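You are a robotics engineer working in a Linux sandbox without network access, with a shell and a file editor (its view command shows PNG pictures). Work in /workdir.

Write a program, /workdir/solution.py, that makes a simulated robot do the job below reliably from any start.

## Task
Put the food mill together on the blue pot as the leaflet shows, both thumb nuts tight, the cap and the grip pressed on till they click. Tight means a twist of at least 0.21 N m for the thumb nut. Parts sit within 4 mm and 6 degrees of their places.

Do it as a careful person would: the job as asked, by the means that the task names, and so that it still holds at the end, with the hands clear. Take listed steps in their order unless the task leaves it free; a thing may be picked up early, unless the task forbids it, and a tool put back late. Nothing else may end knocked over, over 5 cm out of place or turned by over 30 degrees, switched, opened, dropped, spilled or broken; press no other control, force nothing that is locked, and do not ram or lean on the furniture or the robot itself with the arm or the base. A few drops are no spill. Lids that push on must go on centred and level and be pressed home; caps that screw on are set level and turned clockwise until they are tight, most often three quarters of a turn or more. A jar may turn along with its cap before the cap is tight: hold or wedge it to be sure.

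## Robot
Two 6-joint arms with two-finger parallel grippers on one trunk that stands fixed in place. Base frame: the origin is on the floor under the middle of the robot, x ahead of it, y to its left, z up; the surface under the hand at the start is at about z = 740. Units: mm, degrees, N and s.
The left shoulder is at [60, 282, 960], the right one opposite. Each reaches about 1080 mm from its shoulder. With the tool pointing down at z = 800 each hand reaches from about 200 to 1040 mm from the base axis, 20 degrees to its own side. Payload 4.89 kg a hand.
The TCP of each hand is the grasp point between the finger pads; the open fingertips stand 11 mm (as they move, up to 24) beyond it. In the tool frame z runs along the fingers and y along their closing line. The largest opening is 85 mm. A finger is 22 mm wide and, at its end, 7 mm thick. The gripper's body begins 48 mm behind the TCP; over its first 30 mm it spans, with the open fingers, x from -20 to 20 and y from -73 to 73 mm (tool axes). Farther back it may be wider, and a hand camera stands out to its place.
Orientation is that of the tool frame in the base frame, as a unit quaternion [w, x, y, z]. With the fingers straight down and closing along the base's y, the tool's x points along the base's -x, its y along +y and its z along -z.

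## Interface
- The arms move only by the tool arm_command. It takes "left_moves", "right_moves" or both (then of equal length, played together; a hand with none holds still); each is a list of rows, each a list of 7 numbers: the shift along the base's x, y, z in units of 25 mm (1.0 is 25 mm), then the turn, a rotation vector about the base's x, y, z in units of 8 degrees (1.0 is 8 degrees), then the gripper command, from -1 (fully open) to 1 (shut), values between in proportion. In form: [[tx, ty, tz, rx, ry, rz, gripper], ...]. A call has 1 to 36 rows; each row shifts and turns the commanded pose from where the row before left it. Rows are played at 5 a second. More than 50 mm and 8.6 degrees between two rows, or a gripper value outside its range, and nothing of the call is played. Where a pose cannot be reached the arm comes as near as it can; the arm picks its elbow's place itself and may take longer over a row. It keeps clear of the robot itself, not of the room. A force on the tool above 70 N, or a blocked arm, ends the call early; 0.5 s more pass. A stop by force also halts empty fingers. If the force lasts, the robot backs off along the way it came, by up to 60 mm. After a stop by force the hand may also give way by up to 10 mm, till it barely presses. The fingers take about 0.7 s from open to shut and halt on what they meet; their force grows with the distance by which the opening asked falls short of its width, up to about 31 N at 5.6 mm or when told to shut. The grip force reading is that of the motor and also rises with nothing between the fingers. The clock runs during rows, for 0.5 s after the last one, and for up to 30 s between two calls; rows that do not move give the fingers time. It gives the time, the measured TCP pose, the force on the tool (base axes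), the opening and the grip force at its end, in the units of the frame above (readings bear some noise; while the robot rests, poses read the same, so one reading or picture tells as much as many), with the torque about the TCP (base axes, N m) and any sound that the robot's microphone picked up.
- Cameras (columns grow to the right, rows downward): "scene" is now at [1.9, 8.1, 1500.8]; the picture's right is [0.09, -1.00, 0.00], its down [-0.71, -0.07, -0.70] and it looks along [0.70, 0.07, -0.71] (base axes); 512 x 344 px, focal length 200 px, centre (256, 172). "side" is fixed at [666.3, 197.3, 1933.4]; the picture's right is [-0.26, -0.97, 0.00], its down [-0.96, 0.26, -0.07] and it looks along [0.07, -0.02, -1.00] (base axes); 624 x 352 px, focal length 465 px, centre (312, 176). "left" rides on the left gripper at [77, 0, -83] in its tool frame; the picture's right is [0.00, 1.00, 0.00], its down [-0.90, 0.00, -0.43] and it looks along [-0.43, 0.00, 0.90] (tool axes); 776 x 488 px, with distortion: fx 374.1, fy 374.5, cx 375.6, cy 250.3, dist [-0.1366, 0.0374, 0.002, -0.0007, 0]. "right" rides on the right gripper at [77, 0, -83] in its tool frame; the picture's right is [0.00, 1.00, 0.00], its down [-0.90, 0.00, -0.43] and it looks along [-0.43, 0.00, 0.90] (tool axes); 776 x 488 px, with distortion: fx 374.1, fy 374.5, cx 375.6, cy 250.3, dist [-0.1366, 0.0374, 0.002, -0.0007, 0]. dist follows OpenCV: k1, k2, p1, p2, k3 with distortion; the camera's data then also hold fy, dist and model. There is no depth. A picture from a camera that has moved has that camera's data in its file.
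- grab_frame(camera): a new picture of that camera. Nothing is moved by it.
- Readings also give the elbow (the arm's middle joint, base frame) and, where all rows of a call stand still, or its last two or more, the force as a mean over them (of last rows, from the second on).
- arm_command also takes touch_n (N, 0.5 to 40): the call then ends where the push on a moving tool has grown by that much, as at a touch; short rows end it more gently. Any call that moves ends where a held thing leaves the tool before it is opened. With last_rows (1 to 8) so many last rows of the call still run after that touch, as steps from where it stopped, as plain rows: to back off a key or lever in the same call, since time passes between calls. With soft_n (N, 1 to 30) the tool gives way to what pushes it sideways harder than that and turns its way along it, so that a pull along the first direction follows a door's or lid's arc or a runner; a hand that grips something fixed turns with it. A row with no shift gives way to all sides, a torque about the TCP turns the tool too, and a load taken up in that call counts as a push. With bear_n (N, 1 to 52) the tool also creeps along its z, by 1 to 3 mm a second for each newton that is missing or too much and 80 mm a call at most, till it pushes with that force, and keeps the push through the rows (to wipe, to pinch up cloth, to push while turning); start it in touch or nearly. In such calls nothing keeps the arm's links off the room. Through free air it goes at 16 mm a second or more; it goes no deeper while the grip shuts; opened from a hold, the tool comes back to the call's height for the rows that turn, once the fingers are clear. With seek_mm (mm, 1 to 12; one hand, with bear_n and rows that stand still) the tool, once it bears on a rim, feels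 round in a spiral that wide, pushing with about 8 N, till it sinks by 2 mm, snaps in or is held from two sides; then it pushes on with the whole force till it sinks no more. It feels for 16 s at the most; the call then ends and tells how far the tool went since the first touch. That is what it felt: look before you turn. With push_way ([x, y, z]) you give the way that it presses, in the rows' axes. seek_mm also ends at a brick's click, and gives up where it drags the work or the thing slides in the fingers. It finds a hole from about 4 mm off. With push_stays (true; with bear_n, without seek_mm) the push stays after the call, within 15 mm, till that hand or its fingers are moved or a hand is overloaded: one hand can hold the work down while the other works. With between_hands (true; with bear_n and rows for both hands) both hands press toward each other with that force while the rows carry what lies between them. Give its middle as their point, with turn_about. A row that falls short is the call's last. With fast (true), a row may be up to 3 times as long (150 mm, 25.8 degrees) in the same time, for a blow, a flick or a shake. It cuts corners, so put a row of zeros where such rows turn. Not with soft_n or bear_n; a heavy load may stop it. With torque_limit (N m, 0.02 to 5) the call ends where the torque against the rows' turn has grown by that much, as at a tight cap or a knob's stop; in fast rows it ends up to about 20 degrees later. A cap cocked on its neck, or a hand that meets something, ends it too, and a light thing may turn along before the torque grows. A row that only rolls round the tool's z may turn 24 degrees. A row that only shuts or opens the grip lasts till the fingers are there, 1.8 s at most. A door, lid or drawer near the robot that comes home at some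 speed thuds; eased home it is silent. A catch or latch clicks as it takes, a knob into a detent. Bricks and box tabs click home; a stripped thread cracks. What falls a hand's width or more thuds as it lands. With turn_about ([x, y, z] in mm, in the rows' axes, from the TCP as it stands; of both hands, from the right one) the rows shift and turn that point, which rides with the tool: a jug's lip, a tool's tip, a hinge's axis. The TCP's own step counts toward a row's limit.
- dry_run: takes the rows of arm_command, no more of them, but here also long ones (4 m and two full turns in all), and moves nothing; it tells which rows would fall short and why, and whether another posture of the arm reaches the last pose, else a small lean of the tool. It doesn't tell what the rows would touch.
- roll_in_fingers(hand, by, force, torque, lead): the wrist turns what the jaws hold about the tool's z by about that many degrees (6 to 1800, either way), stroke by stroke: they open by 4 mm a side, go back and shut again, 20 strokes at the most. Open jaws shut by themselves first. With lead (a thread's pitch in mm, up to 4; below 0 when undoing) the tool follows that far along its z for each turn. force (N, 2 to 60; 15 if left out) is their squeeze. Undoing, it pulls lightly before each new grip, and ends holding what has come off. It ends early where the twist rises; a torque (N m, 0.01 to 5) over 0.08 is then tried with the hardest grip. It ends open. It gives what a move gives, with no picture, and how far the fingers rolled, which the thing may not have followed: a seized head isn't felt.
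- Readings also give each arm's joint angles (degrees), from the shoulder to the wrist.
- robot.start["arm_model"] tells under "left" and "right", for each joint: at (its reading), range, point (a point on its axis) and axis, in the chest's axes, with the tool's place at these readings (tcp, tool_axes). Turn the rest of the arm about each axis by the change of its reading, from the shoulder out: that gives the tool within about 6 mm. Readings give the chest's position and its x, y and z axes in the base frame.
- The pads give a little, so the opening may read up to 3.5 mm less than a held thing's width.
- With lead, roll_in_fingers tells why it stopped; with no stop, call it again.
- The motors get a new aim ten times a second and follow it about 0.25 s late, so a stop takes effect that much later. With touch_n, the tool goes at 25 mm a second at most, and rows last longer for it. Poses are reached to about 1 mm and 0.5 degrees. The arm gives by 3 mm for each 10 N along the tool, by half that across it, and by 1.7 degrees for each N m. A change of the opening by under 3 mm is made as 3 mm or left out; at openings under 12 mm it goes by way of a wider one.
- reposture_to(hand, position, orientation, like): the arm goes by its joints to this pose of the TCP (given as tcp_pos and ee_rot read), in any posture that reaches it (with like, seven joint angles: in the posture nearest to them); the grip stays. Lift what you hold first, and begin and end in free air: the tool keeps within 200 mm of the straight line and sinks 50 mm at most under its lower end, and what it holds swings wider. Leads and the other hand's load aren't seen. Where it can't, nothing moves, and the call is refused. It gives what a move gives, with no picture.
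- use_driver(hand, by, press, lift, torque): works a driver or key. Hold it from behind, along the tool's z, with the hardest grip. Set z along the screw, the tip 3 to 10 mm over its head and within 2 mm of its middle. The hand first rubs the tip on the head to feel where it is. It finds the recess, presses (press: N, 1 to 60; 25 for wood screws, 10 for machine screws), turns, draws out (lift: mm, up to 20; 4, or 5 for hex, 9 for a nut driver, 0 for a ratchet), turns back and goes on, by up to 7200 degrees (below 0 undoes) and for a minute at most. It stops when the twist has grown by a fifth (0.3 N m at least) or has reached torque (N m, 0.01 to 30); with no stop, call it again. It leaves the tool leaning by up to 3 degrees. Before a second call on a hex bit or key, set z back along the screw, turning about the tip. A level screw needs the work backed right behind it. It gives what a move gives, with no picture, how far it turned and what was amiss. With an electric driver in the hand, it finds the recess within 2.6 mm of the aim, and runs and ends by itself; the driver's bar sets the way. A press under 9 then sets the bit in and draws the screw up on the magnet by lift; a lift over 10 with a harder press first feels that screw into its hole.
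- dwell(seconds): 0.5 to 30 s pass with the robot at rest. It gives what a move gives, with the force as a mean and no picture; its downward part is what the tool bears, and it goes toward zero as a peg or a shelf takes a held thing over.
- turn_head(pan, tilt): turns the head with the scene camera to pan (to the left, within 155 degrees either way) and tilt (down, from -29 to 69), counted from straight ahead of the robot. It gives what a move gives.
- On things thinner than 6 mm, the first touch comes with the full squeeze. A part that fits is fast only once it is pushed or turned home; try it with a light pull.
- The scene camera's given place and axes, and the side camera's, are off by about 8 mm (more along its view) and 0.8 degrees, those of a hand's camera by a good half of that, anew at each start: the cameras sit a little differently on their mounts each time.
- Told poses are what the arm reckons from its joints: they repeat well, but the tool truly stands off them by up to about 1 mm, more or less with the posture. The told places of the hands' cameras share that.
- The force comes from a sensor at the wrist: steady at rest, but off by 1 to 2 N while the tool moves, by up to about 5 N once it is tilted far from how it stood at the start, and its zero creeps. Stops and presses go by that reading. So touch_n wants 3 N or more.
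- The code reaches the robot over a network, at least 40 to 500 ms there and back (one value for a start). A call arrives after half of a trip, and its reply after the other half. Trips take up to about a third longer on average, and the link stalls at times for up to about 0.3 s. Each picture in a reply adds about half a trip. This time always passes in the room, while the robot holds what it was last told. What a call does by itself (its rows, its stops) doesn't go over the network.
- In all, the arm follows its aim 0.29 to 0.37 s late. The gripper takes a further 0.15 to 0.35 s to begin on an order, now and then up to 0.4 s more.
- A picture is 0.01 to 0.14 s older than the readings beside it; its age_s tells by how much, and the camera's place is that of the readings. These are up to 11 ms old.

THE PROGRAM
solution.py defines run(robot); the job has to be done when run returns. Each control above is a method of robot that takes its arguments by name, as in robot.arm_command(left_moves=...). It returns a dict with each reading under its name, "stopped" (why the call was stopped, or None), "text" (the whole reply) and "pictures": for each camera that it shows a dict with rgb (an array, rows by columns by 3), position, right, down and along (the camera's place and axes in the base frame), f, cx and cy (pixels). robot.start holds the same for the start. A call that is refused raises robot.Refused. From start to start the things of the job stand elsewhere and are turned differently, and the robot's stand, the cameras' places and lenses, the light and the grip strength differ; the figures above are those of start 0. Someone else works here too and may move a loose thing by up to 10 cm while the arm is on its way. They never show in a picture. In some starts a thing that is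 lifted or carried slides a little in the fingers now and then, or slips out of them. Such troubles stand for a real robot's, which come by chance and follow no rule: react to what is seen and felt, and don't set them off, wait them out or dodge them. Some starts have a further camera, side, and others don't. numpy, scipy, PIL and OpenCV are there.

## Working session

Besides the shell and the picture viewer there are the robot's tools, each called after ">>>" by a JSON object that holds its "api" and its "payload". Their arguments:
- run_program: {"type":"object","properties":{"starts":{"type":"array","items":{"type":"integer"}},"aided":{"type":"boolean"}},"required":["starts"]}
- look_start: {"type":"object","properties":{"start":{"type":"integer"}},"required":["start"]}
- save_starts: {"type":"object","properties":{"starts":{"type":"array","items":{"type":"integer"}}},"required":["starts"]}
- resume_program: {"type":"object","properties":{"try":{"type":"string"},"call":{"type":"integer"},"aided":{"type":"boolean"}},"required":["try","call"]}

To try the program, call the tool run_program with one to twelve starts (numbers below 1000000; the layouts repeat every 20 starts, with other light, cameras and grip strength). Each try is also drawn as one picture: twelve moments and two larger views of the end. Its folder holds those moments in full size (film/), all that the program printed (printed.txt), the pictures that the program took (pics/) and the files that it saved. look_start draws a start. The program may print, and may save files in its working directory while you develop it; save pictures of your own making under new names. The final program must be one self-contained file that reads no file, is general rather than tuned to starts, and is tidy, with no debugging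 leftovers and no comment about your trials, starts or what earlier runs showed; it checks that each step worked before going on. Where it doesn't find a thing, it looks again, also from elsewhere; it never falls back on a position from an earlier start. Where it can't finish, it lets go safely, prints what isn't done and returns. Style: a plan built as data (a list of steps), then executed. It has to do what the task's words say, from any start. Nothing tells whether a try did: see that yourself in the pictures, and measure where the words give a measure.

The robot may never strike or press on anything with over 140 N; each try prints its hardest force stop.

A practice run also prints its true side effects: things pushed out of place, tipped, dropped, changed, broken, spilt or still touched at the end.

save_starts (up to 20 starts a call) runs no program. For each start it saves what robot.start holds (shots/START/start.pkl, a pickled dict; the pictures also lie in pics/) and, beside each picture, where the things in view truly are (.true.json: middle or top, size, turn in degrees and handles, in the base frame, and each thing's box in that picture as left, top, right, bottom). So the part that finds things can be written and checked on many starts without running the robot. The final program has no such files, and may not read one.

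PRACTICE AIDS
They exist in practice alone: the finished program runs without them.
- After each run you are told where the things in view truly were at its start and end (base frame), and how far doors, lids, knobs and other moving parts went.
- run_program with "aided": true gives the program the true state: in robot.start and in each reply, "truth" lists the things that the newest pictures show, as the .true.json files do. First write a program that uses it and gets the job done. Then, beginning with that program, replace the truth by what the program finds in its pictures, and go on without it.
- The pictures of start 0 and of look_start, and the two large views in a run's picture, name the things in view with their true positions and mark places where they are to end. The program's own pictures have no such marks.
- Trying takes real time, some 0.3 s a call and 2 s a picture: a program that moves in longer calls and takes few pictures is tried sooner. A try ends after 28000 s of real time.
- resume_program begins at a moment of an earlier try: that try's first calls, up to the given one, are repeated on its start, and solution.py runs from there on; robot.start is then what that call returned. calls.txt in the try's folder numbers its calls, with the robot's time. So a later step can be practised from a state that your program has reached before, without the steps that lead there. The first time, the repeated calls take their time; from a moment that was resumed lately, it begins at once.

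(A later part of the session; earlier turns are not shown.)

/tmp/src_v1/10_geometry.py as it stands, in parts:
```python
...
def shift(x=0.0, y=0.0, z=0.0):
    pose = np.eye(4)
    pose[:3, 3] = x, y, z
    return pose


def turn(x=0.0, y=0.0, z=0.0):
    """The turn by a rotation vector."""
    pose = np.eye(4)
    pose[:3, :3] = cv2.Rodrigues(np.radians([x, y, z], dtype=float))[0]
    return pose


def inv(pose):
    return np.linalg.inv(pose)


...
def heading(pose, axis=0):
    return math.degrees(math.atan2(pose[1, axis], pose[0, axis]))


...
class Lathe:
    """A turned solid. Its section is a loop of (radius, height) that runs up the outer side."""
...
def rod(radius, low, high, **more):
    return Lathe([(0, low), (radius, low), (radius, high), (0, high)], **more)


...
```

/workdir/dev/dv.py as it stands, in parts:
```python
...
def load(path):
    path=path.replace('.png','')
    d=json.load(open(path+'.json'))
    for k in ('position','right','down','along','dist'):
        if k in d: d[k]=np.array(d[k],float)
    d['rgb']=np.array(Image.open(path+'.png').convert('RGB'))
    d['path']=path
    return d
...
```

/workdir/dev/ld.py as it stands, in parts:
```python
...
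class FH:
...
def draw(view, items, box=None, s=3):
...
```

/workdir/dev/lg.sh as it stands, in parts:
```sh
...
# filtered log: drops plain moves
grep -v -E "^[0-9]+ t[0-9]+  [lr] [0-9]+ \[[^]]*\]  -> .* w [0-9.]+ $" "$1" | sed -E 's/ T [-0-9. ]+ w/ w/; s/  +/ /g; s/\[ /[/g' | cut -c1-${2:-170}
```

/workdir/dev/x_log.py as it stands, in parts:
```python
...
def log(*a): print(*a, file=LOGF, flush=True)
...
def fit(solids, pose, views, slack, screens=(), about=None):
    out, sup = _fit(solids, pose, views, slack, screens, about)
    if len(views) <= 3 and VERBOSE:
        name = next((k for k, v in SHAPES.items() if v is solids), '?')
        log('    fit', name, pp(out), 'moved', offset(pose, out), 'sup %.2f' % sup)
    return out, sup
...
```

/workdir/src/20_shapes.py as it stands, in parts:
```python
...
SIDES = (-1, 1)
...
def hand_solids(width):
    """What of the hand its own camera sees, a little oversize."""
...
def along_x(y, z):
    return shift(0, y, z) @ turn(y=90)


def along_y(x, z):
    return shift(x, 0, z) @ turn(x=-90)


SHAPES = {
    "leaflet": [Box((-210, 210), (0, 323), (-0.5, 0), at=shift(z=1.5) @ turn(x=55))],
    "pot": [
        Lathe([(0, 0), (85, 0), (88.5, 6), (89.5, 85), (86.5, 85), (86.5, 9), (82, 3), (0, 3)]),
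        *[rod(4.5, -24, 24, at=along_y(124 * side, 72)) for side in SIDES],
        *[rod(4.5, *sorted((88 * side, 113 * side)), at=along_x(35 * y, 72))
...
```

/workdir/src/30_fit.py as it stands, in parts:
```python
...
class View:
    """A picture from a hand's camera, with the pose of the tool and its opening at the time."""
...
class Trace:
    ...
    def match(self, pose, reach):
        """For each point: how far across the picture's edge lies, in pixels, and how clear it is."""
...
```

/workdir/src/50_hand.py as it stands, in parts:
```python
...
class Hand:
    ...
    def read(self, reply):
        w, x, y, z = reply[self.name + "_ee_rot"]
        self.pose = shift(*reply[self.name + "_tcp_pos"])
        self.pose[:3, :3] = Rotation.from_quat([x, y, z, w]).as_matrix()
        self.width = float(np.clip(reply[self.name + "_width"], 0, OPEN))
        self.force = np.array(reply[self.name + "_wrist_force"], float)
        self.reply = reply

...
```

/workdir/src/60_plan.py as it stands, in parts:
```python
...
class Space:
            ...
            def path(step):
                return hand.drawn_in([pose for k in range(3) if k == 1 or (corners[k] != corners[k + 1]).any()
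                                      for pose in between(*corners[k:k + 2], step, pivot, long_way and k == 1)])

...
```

```bash
cd /workdir; show() { grep -B$2 -A1 "left the tool" runs/015_start$1/log.txt | grep -v "fit \|^==" | sed -E 's/  +/ /g; s/\[ /[/g' | cut -c1-170; echo; }; show 1004 5; show 1001 5; show 1005 3; show 1008 6
```

```text
303 t1043 l 1 [0 1 -15] -> [689.6 20.6 821.5] F [0.6 1.1 -0.5] T -0.15 0.09 0.01 w 44.5 
304 t1046 l 12 [1 -1 -55] touch_n=6 -> [690.7 19.4 765.9] F [0.6 0.5 -0.2] T -0.07 0.09 0.00 w 44.5 
305 t1048 l 3 [0 0 0] -> [690.7 19.4 766.1] F [1. 0.6 -0.1] T -0.08 0.12 0.00 w 24.1 
306 t1050 l 5 [0 0 70] -> [691. 19.3 835.8] F [1.3 0.4 -1.6] T -0.07 0.19 -0.02 w 24.1 
307 t1052 l 27 [194 166 119] -> [695.9 23.6 960.3] F [0.6 0.3 -1.3] T -0.04 0.09 0.00 w 0.0 row 6: the held thing left the tool

89 t217 l 1 [-1 -3 -16] -> [792. -72.7 877.3] F [-0.4 -0.3 0.5] T 0.05 -0.04 -0.01 w 30.4 
90 t220 l 12 [0 -1 -55] touch_n=6 -> [791.8 -73.6 823. ] F [-0.1 -0.3 0.2] T 0.04 0.01 -0.01 w 30.4 
91 t222 l 3 [0 0 0] -> [791.8 -73.7 823. ] F [-0.2 -0.1 0.4] T 0.01 -0.02 0.00 w 9.5 
92 t223 l 5 [0 0 70] -> [791.8 -74.3 892.1] F [-0.4 0.1 -2.1] T -0.02 -0.04 -0.03 w 9.5 
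93 t226 l 25 [17 272 75] -> [773.5 -65.4 1005. ] F [0.3 -0.2 -0.2] T 0.03 0.06 -0.01 w 0.0 heard: thud|row 5: the held thing left the tool

33 t85 l 1 [6 1 -14] -> [873.9 566.7 872.5] F [-0.3 0. 1.3] T -0.05 0.06 0.00 w 24.1 
34 t88 l 12 [18 8 -53] touch_n=6 -> [891.9 575.3 819.6] F [-0.3 -0.3 1.7] T -0.01 0.07 0.04 w 24.1 
35 t90 l 3 [0 0 0] -> [891.9 575.3 819.5] F [0.8 -0.1 1.6] T -0.01 0.19 0.00 w 3.7 
36 t92 l 5 [-21 -11 66] -> [870.4 563.5 885.5] F [-0.2 0.1 0.9] T -0.07 0.05 -0.01 w 0.0 row 5: the held thing left the tool

56 t146 r 1 [10 -4 -9] -> [706.8 96.5 805.2] F [0. 1.2 -0.9] T -0.11 -0.11 -0.07 w 51.3 
57 t149 r 12 [34 -22 -38] touch_n=6 -> [740.5 74.9 766.9] F [0.3 1. -0.5] T -0.07 -0.04 -0.06 w 50.8 
58 t151 r 3 [0 0 0] -> [740.5 75. 766.9] F [0.5 1.3 0. ] T -0.08 -0.03 -0.08 w 31.3 
59 t153 r 5 [-41 27 49] -> [698.2 102.1 816.1] F [0.2 0.8 -0.8] T -0.06 -0.07 -0.05 w 31.3 
60 t158 r 22 [94 -127 31] -> [792.6 -25.8 847.3] F [1. 0. -1.2] T 0.07 0.00 -0.02 w 30.0 
61 t159 r 11 [0 0 -53] touch_n=5 -> [792.5 -25.7 846.5] F [1. 0.3 -0.9] T 0.04 0.01 -0.03 w 0.0 row 1: the held thing left the tool
--
73 t193 l 1 [-2 2 -13] -> [725.9 79. 830. ] F [-0.4 -0.4 0.3] T 0.05 -0.06 0.03 w 50.8 
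74 t196 l 12 [0 -1 -56] touch_n=6 -> [726.5 77.2 774.3] F [0.1 0.2 0.4] T -0.04 -0.01 0.03 w 50.8 
75 t198 l 3 [0 0 0] -> [726.5 77.3 774.4] F [-0.4 0.2 0.4] T -0.04 -0.08 0.04 w 31.3 
76 t200 l 5 [0 0 70] -> [726.1 77.3 845.1] F [-0.1 -0.3 -0.7] T 0.03 -0.04 0.01 w 31.3 
77 t202 l 8 [8 18 -10] -> [735.7 90.4 837.2] F [-0.4 -0.2 -0.4] T 0.03 -0.09 0.02 w 0.0 row 7: the held thing left the tool
--
89 t229 r 1 [-4 12 -12] -> [754.2 31.4 805.2] F [1. -0.4 2.1] T -0.18 0.03 -0.05 w 51.3 
90 t232 r 11 [-14 35 -38] touch_n=6 -> [739.7 66.6 767.1] F [1.2 -1.1 2.1] T -0.11 0.06 -0.05 w 51.3 
91 t234 r 3 [0 0 0] -> [740.1 66.5 766.3] F [1.5 -1.2 2.2] T -0.09 0.07 -0.05 w 31.3 
92 t236 r 5 [20 -45 49] -> [760.2 21.2 816.5] F [0.5 -0.6 1.8] T -0.16 0.01 -0.10 w 31.3 
93 t240 r 16 [-46 56 31] -> [720.8 79.2 848.7] F [0.9 0.6 -1. ] T 0.03 0.03 -0.07 w 0.0 row 15: the held thing left the tool
```

View /workdir/runs/015_start1004/film.png

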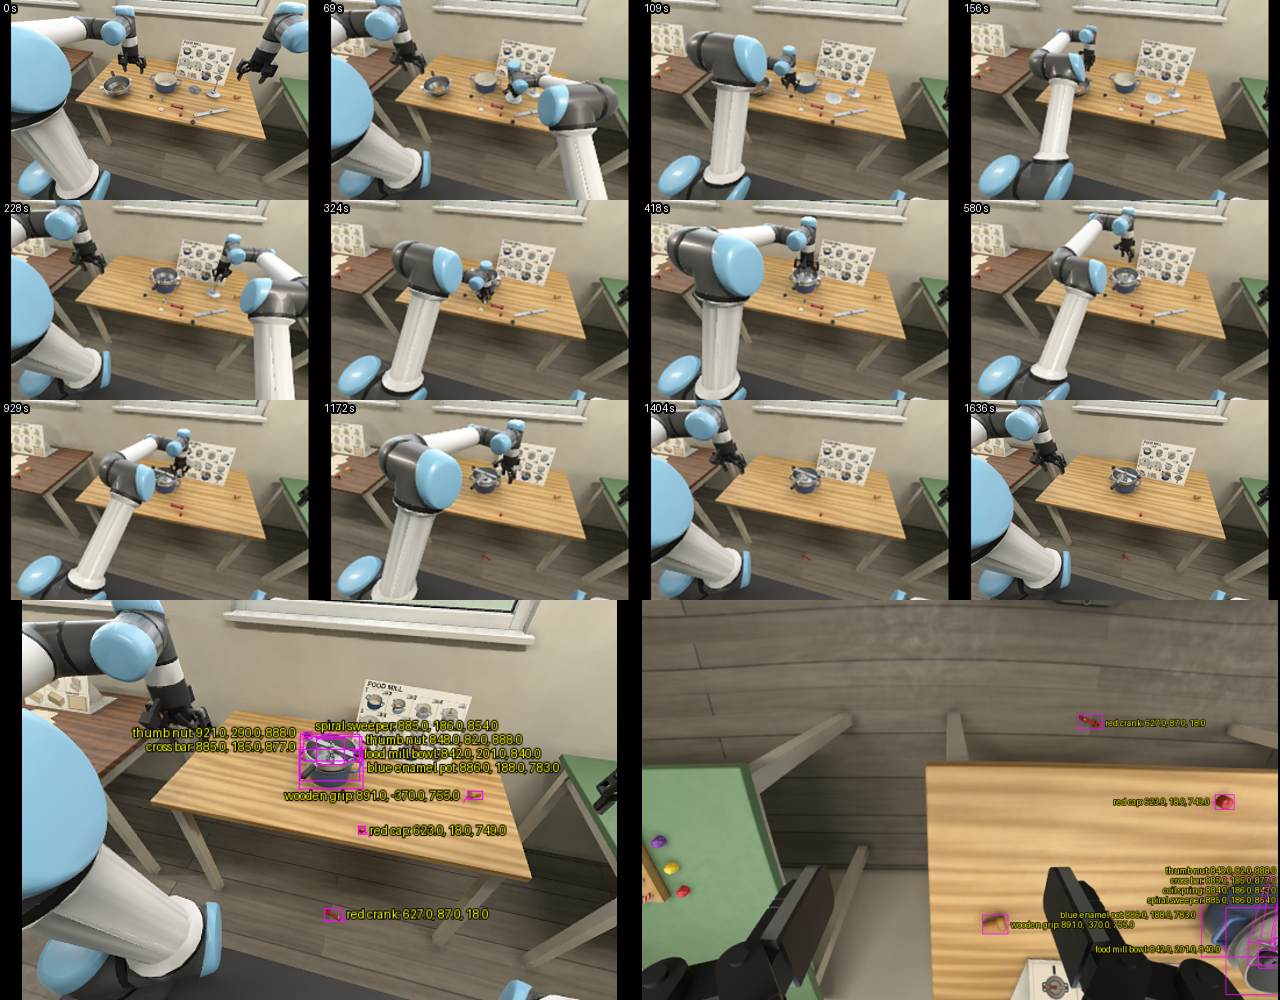

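```bash
cd /workdir; sec() { f=runs/015_start$1/log.txt; n=$(grep -n "$2" $f | head -1 | cut -d: -f1); tail -n +$((n-$3)) $f | head -$4 | sed -E 's/ T [-0-9. ]+ w/ w/; s/  +/ /g; s/\[ /[/g' | cut -c1-170; echo; }; sec 1006 "fingers missed" 9 20; sec 1002 "fingers missed" 8 9; sec 1001 "left the tool" 0 12; sec 1004 "sweeper is not where" 5 6;  sec 1005 "sweeper is not where" 5 6; grep -c "== take" runs/015*/log.txt
```

```text
== make_room 
== take spring tilt 0
19 t62 r 8 [-90 -301 -1] -> [500.2 -470.7 1099. ] F [0.3 0.6 0.2] w 85.1 
20 t66 l 13 [218 -370 -260] -> [716.8 99.6 839.3] F [0.6 0.6 0.3] w 39.1 
21 look left spring[718.0, 100.0, 754.0] y-50.0 t0
 fit spring (716.7 100.6 740.0 y-0.5 l0.0) moved [-1. 0.3 0. 0. 0. -0.5] sup 0.64
22 t68 l 1 [0 0 -14] -> [716.9 99.5 825.8] F [0.4 0.5 0.4] w 39.1 
23 t71 l 12 [0 1 -55] touch_n=6 -> [717.7 101.5 770.3] F [0.2 0. 0.5] w 39.1 
24 t73 l 3 [0 0 0] -> [717.6 101.5 770.4] F [0.5 0.2 0.7] w 0.0 
== SETBACK in take : the fingers missed the spring
== recover 
25 t75 l 3 [0 0 0] -> [717.6 101.5 770.5] F [0.5 0.2 0.8] w 18.1 
26 t77 l 5 [0 0 70] -> [717.1 101.4 840.5] F [0.4 0.3 -0.1] w 18.1 
== make_room 
== take spring tilt 0
27 t80 l 2 [0 0 0] -> [717.2 101.3 840.2] F [0.3 0.5 -0.1] w 38.8 
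28 look left spring[684.0, 139.0, 754.0] y-50.0 t0
 fit spring (719.1 97.0 740.0 y-0.4 l0.0) moved [2.4 -3.6 0. 0. 0. 0. ] sup 0.01
== SETBACK in take : the spring is not where it was
== recover 

== found {'spring': '(590.5 437.0 740.0 y0.1 l0.0)'} cpu 1
== take spring tilt 0
250 t840 l 6 [-1 1 -159] -> [590.9 435.7 840.5] F [1. 1.1 -0.1] w 38.7 
251 look left spring[591.0, 437.0, 754.0] y128.0 t0
 fit spring (590.1 436.5 740.0 y0.2 l0.0) moved [-0.4 -0.5 0. 0. 0. 0.1] sup 0.73
252 t841 l 1 [-1 0 -15] -> [589. 435.6 826.2] F [1. 0.8 0.6] w 38.7 
253 t845 l 12 [1 1 -56] touch_n=6 -> [590.8 437. 769.3] F [1.2 1.2 0.3] w 38.7 
254 t847 l 3 [0 0 0] -> [590.8 437. 769.4] F [0.9 1.1 0.3] w 0.0 
== SETBACK in take : the fingers missed the spring

93 t226 l 25 [17 272 75] -> [773.5 -65.4 1005. ] F [0.3 -0.2 -0.2] w 0.0 heard: thud|row 5: the held thing left the tool
== SETBACK in place : the sweeper slipped out of the fingers
== recover 
== place sweeper 
== look_for sweeper 
== SETBACK in look_for : no clear way
== recover 
== place sweeper 
== look_for sweeper 
== SETBACK in look_for : no clear way
== recover 
== place sweeper 

== take sweeper tilt 0
111 t252 r 14 [-294 -398 208] -> [499.8 -470.2 1100.7] F [0.5 0.2 -0.6] w 27.9 
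112 t257 l 17 [293 -542 -208] -> [792.8 -71.7 893.9] F [0.2 0.5 -0.1] w 30.8 
113 look left sweeper[729.0, -55.0, 798.0] y-1.0 t0
 fit sweeper (793.2 -75.5 740.0 y-0.0 l0.0) moved [-0.2 -3.5 0. 0. 0. -0. ] sup 0.08
== SETBACK in take : the sweeper is not where it was

== take sweeper tilt 0
77 t176 l 11 [-349 211 100] -> [498.8 469.4 1100.6] F [0. -0.3 -0.1] w 85.3 
78 t179 r 13 [389 220 -208] -> [887.3 -248.2 892.1] F [-0.2 -0.3 -0.3] w 30.9 
79 look right sweeper[887.0, -324.0, 798.0] y100.0 t0
 fit sweeper (885.1 -255.0 740.0 y100.0 l0.0) moved [-3.5 -5.2 0. 0. 0. 0.6] sup 0.03
== SETBACK in take : the sweeper is not where it was

runs/015_start1001/log.txt:6
runs/015_start1002/log.txt:12
runs/015_start1003/log.txt:4
runs/015_start1004/log.txt:17
runs/015_start1005/log.txt:21
runs/015_start1006/log.txt:7
runs/015_start1007/log.txt:12
runs/015_start1008/log.txt:19
```

```bash
cd /workdir; for s in 1001 1002 1003 1004 1005 1006 1007 1008; do echo -n "$s: "; grep -E "^== (take|set_down|drag|lower|look_for [a-z]+ $|SETBACK)|MOVED" runs/015_start$s/log.txt | sed -E 's/== take ([a-z ]+) tilt ([0-9]+)/T:\1/; s/== set_down.*/v/; s/== lower.*/L/; s/== drag.*/drag/; s/== look_for.*/?/; s/== SETBACK.*/!/; s/ +MOVED ([a-z]+).*/(M \1)/' | tr '\n' ' ' | cut -c1-520; echo; done
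```

```text
1001: T:bowl L T:disc (M sweeper) v T:disc L T:sweeper ! ? T:sweeper v T:sweeper ! ? ! ? ! ? ! ? ! 

1002: T:collar v T:bowl (M collar) L T:disc v T:disc L T:sweeper v T:sweeper L T:spring L ! v ? T:spring L ! v ? T:spring L ! v ? T:spring L ! v ? T:spring L ! v ? T:spring ! 

1003: T:first nut v T:crank (M nut) v T:bowl (M crank) L ! T:bowl L ! v ? ! ? ! ? ! ? ! 

1004: T:disc v T:spring (M disc) v T:first nut (M spring) v drag T:pot (M nut) ? T:bowl L T:disc L T:sweeper v T:sweeper ! ? T:sweeper L T:spring L ! v ? T:spring L ! v ? T:spring L T:collar L T:bar L T:first nut L T:second nut L T:crank ! ? ! ? ! ? ! ? ! ? ! 

1005: T:disc v T:bowl (M disc) ! ? T:bowl L T:disc L T:sweeper ! ? T:sweeper v T:sweeper L T:spring v T:spring L ! v ? T:spring L ! v ? T:spring L ! v ? T:spring L ! v ? T:spring L T:collar L T:bar L T:first nut L T:second nut L T:crank L T:cap L T:grip v T:grip L ! ! ! ! ! ! 

1006: T:spring ! T:spring ! ? T:spring v T:first nut (M spring) v drag T:pot (M nut) ? T:bowl L ! T:bowl L ! v ? ! ? ! ? ! ? ! 

1007: T:spring v T:first nut (M spring) v T:bowl (M nut) L T:disc L T:sweeper v T:sweeper L T:spring L ! v ? T:spring L ! v ? T:spring L ! v ? T:spring L ! v ? T:spring L ! v ? T:spring L ! v 

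1008: T:disc v T:collar (M disc) v T:first nut (M collar) v T:grip (M nut) v ! ? T:grip v ! ? T:grip v ! ? T:grip v drag T:pot (M grip) ? T:bowl L T:disc L T:sweeper v T:sweeper L T:spring v T:spring L ! v ? T:spring L ! v ? T:spring L ! v ? T:spring L ! v ? T:spring L ! v ? T:spring L ! v 
```

```bash
cd /workdir; cat dev/r8.py; cat dev/dv.py | head -30; cat runs/015_start1005/pics/003_left.json | head -c 700; echo; ls runs/015_start1005/pics | grep -c png; grep -c " look " runs/015_start1005/log.txt; ls runs/015_start1005/*.pkl | head -5; ls runs/015_start1005/pics | sed -n '9,40p' | grep png | tr '\n' ' '; grep " look " runs/015_start1005/log.txt | head -16 | cut -d' ' -f1,3 | tr '\n' ' '
```

```text
exec(open('/workdir/dev/ld.py').read())
ck = pickle.load(open('/workdir/runs/008_start0/ck_end_142.pkl','rb'))
H = {h: FH(h, ck['hands'][h][0]) for h in ('left','right')}
def V8(k, w=85.2):
    f = glob.glob('/workdir/runs/008_start0/pics/%03d_*.png' % k)[0]
    v = View(dv.load(f), H[f.split('_')[-1][:-4]], w); v.k = k; return v
import json, glob, numpy as np, cv2
from PIL import Image
from scipy.spatial.transform import Rotation as Rot
def load(path):
    path=path.replace('.png','')
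    d=json.load(open(path+'.json'))
    for k in ('position','right','down','along','dist'):
        if k in d: d[k]=np.array(d[k],float)
    d['rgb']=np.array(Image.open(path+'.png').convert('RGB'))
    d['path']=path
    return d
def KD(p): return np.array([[p['f'],0,p['cx']],[0,p.get('fy',p['f']),p['cy']],[0,0,1.]]), p.get('dist',np.zeros(5))
def pose(p,fix=np.zeros(6)):
    A=np.array([p['right'],p['down'],p['along']]).T
    u,_,vt=np.linalg.svd(A); A=u@vt
    return A@Rot.from_rotvec(np.radians(fix[3:6])).as_matrix(), p['position']+A@fix[:3]
def proj(p,P,fix=np.zeros(6)):
    A,e=pose(p,fix); X=(np.asarray(P,float)-e)@A
    x=X[...,0]/X[...,2]; y=X[...,1]/X[...,2]; K,d=KD(p); r2=x*x+y*y
    s=1+d[0]*r2+d[1]*r2*r2
    xd=x*s+2*d[2]*x*y+d[3]*(r2+2*x*x); yd=y*s+d[2]*(r2+2*y*y)+2*d[3]*x*y
    return np.stack([xd*K[0,0]+K[0,2],yd*K[1,1]+K[1,2]],-1)
def rays(p,uv,fix=np.zeros(6)):
    K,d=KD(p); n=cv2.undistortPointsIter(np.asarray(uv,float).reshape(-1,1,2),K,d,None,None,(3,30,1e-9))[:,0]
    A,e=pose(p,fix); r=np.c_[n,np.ones(len(n))]@A.T
    return e,r/np.linalg.norm(r,axis=1)[:,None]
def rect(p,o,ax,ay,xr,yr,s,fix=np.zeros(6),grid=10):
    xs=np.arange(xr[0],xr[1],1/s); ys=np.arange(yr[1],yr[0],-1/s)
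    P=np.asarray(o,float)+xs[None,:,None]*np.asarray(ax)+ys[:,None,None]*np.asarray(ay)
    uv=proj(p,P,fix).astype(np.float32)
{"position": [494.3, 420.4, 1183.3], "right": [0.0026, 1.0, -0.0017], "down": [0.9047, -0.0016, 0.4261], "along": [0.4261, -0.0027, -0.9047], "f": 374.1, "cx": 375.6, "cy": 250.3, "fy": 374.5, "dist": [-0.1366, 0.0374, 0.002, -0.0007, 0], "model": "radial", "age_s": 0.032}
108
104
runs/015_start1005/ck_lowerbar_284.pkl
runs/015_start1005/ck_lowerbowl_51.pkl
runs/015_start1005/ck_lowercap_372.pkl
runs/015_start1005/ck_lowercollar_268.pkl
runs/015_start1005/ck_lowercrank_356.pkl
003_left.png 006_left.png 008_left.png 010_left.png 014_right.png 016_right.png 019_right.png 021_right.png 024_right.png 040_left.png 050_left.png 053_left.png 055_left.png 058_left.png 066_left.png 074_left.png 3 left 5 left 7 left 9 left 12 right 14 right 16 right 18 right 20 right 32 left 40 left 42 left 44 left 46 left 52 left 58 left 
```

```bash
cd /workdir; cat > dev/rl.py <<'E'
# load the looks of a run: R = Run('runs/015_start1005'); R.view(call); R.state(call)
exec(open('/workdir/dev/ld.py').read())
import re
class Run:
    def __init__(s, d):
        s.d = d if d.startswith('/') else '/workdir/' + d
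        pics = [f for f in sorted(glob.glob(s.d + '/pics/*.png'), key=lambda f: int(os.path.basename(f).split('_')[0])) if not os.path.basename(f).startswith('000')]
        s.cks = sorted(glob.glob(s.d + '/ck_*.pkl'), key=lambda f: int(f.split('_')[-1][:-4]))
        ck = pickle.load(open(s.cks[-1], 'rb')); s.H = {h: FH(h, ck['hands'][h][0]) for h in ('left', 'right')}
        w = {'l': 85.2, 'r': 85.2}; s.looks = {}; s.tag = {}; tag = ''
        for l in open(s.d + '/log.txt'):
            if l.startswith('== ') and '->' not in l: tag = l[3:].strip()
            if m := re.match(r'\d+ t\d+ \S* ([lr]) .* w ([0-9.]+)', l): w[m[1]] = float(m[2])
            if m := re.match(r'(\d+) look (\w)', l): s.looks[int(m[1])] = (pics[len(s.looks)], w[m[2]]); s.tag[int(m[1])] = tag
        s.truth = {}
        if os.path.exists(s.d + '/truth.pkl'):
            f = open(s.d + '/truth.pkl', 'rb')
            try:
                while True: n, t = pickle.load(f); s.truth[n] = t
            except EOFError: pass
    def view(s, n):
        f, w = s.looks[n]; return View(dv.load(f), s.H[f.split('_')[-1][:-4]], min(w, 85.2))
    def state(s, n):
        return pickle.load(open(next(f for f in s.cks + s.cks[-1:] if int(f.split('_')[-1][:-4]) >= n or f is s.cks[-1]), 'rb'))
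def save_im(ims, name='/workdir/pics/m.png', cols=2):
    h = max(i.shape[0] for i in ims); w = max(i.shape[1] for i in ims); W = np.zeros((h * ((len(ims) + cols - 1) // cols), w * cols, 3), np.uint8)
    for k, i in enumerate(ims): W[k // cols * h:k // cols * h + i.shape[0], k % cols * w:k % cols * w + i.shape[1]] = i
    cv2.imwrite(name, W[..., ::-1])
E
cat > /tmp/a.py <<'E'
exec(open('/workdir/dev/rl.py').read())
R=Run('runs/015_start1005'); st=R.state(61); P=shift(850,255.3,740)@turn(z=-94.3)
ims=[]
for n in (58,60):
    v=R.view(n); ims.append(draw(v,[(SHAPES['pot'],P,[(SHAPES['bowl'],st['poses']['bowl']),(hand_solids(85),v.tool)])],box=(130,0,630,380),s=2))
save_im(ims,cols=1)
E
python3 /tmp/a.py
```

```text
(no output)
```

View /workdir/pics/m.png

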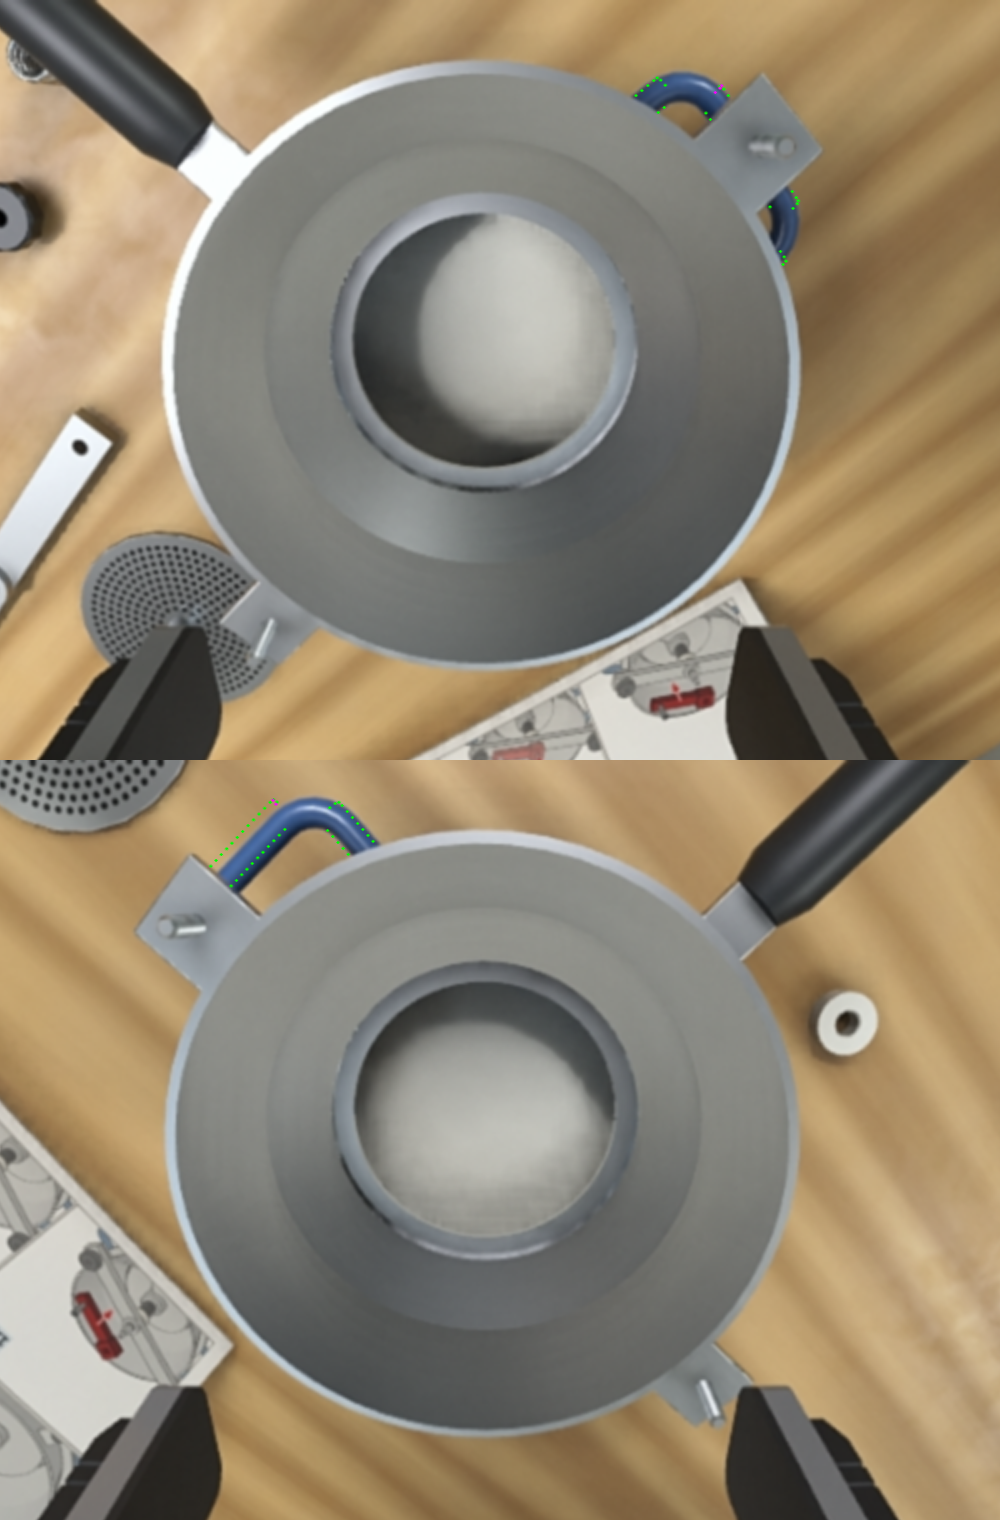

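```bash
cd /workdir; cat > /tmp/a.py <<'E'
exec(open('/workdir/dev/rl.py').read())
R=Run('runs/015_start1006'); ns=[n for n in R.looks if R.tag[n].startswith('look_for pot')]; print(ns)
st=R.state(ns[-1]+1); P=st['poses']['pot']; print(P[:3,3],heading(P))
ims=[]
for n in ns[::2]:
    v=R.view(n); ims.append(draw(v,[(SHAPES['pot'],P,[(hand_solids(85),v.tool)])],box='auto',s=3))
save_im(ims,cols=2)
E
python3 /tmp/a.py
```

```text
[69, 71, 73]
[846.35 150.33 740.  ] -82.8292967476376
```

View /workdir/pics/m.png

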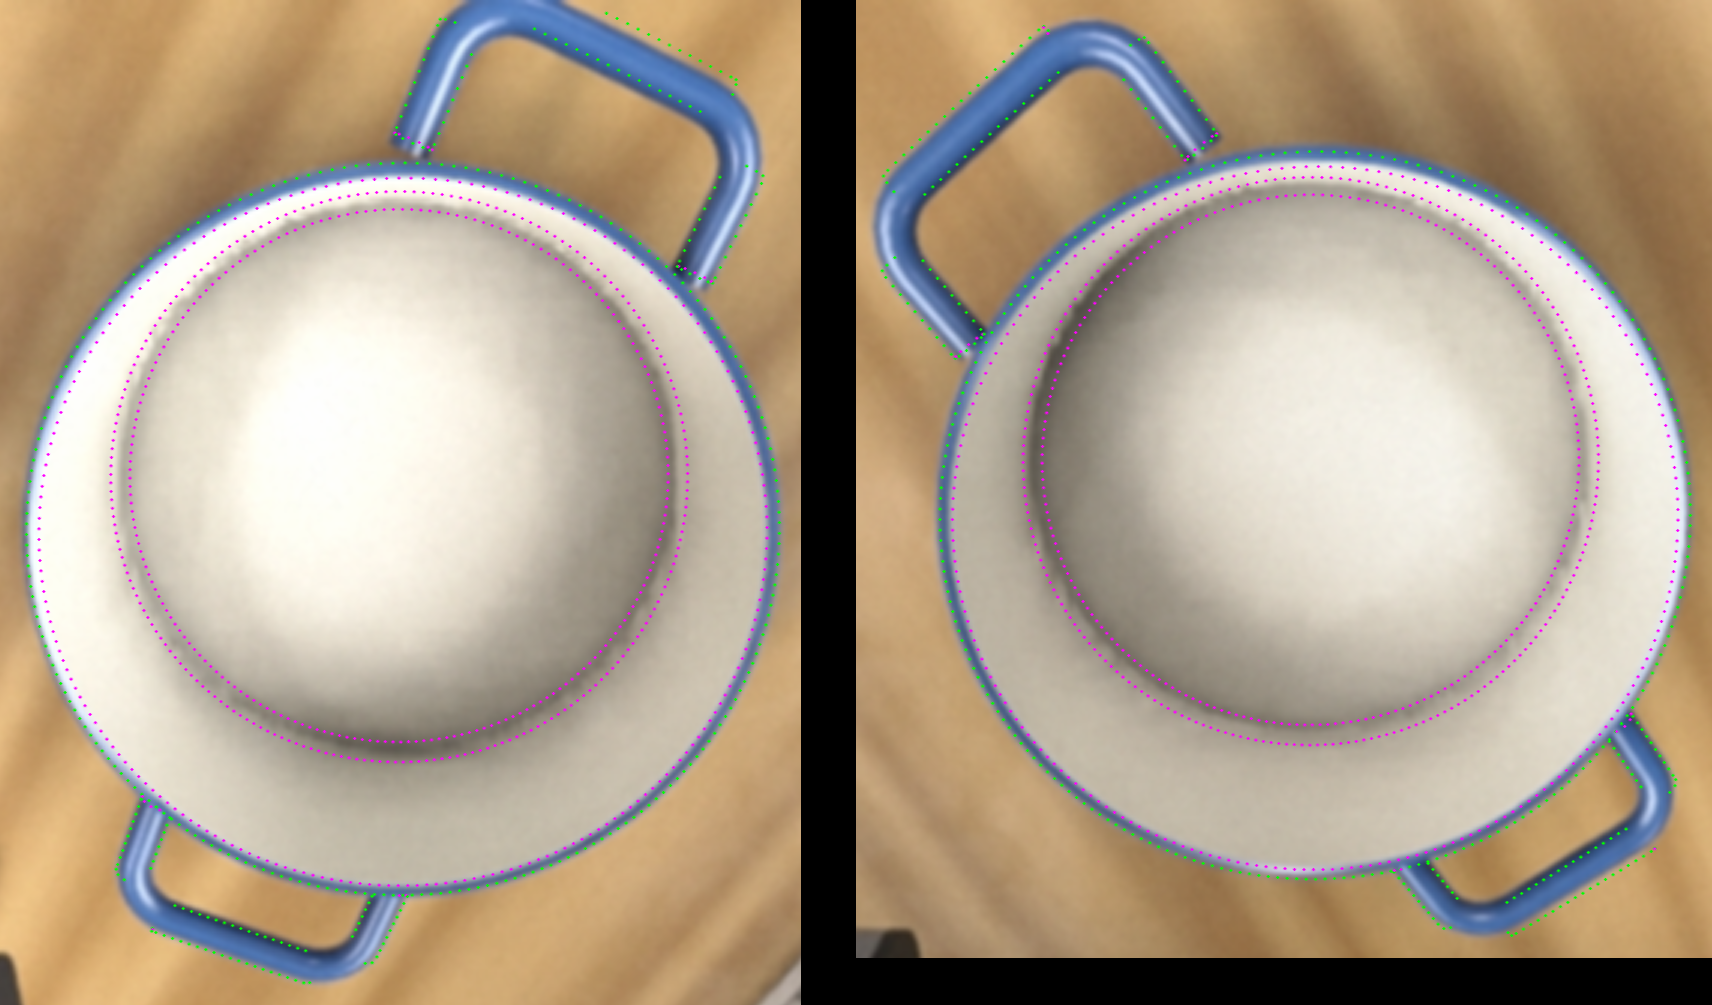

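```bash
cd /workdir; export OMP_NUM_THREADS=1 OPENBLAS_NUM_THREADS=1; cat > /tmp/a.py <<'E'
exec(open('/workdir/dev/rl.py').read())
TY={1001:-88,1002:-93,1003:-93,1004:86,1005:-95,1006:-78,1007:-90,1008:-91}
TP={1001:(808,198),1002:(796,226),1003:(822,210),1004:(888,183),1005:(850,256),1006:(867,147),1007:(791,257),1008:(908,145)}
body=[Lathe([(0, 0), (85, 0), (88.5, 6), (89.5, 85), (86.5, 85), (86.5, 9), (82, 3), (0, 3)])]
for s in TY:
    R=Run(f'runs/015_start{s}'); ns=list(R.looks)[:8]; V=[R.view(n) for n in ns]
    P=shift(*TP[s],740)@turn(z=TY[s])
    P,sup=fit(body,P,V,(2,2,0,0,0,0)); out=[]
    for side in SIDES:
        h=[rod(4.5,-24,24,at=along_y(124*side,72)),*[rod(4.5,*sorted((88*side,113*side)),at=along_x(35*y,72)) for y in SIDES]]
        Q,su=fit(h,P,V,(3,3,3,0,0,0),[(body,P)]); out.append((inv(P)@Q)[:3,3]); out.append(round(su,2))
    print(s,TY[s],P[:2,3]-TP[s],round(sup,2),*out)
E
python3 /tmp/a.py
```

```text
1001 -88 [ 0.68 -0.23] 0.64 [ 2.6  -0.35  1.17] 0.77 [-1.18 -0.98  1.37] 0.74
1002 -93 [-0.49  1.05] 0.69 [ 2.19 -1.23  0.75] 0.8 [-1.51  0.05  0.74] 0.75
1003 -93 [ 0.65 -0.17] 0.64 [ 1.84 -2.22  1.46] 0.8 [-2.38  0.01  1.4 ] 0.72
1004 86 [ 1.19 -0.91] 0.57 [2.95 1.46 1.96] 0.7 [-0.74  0.56  1.36] 0.8
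1005 -95 [-0.64  0.92] 0.7 [ 2.44 -1.82  1.37] 0.82 [-2.34 -0.13  1.25] 0.71
1006 -78 [-0.16  1.44] 0.63 [ 2.54 -1.28  1.23] 0.8 [-1.24 -1.35  1.08] 0.78
1007 -90 [-0.83 -1.38] 0.63 [ 1.77 -0.12  1.26] 0.82 [-2.21 -0.16  1.43] 0.74
1008 -91 [ 0.22 -0.54] 0.69 [ 1.8  -1.42  1.36] 0.81 [-1.75 -0.62  0.61] 0.79
```

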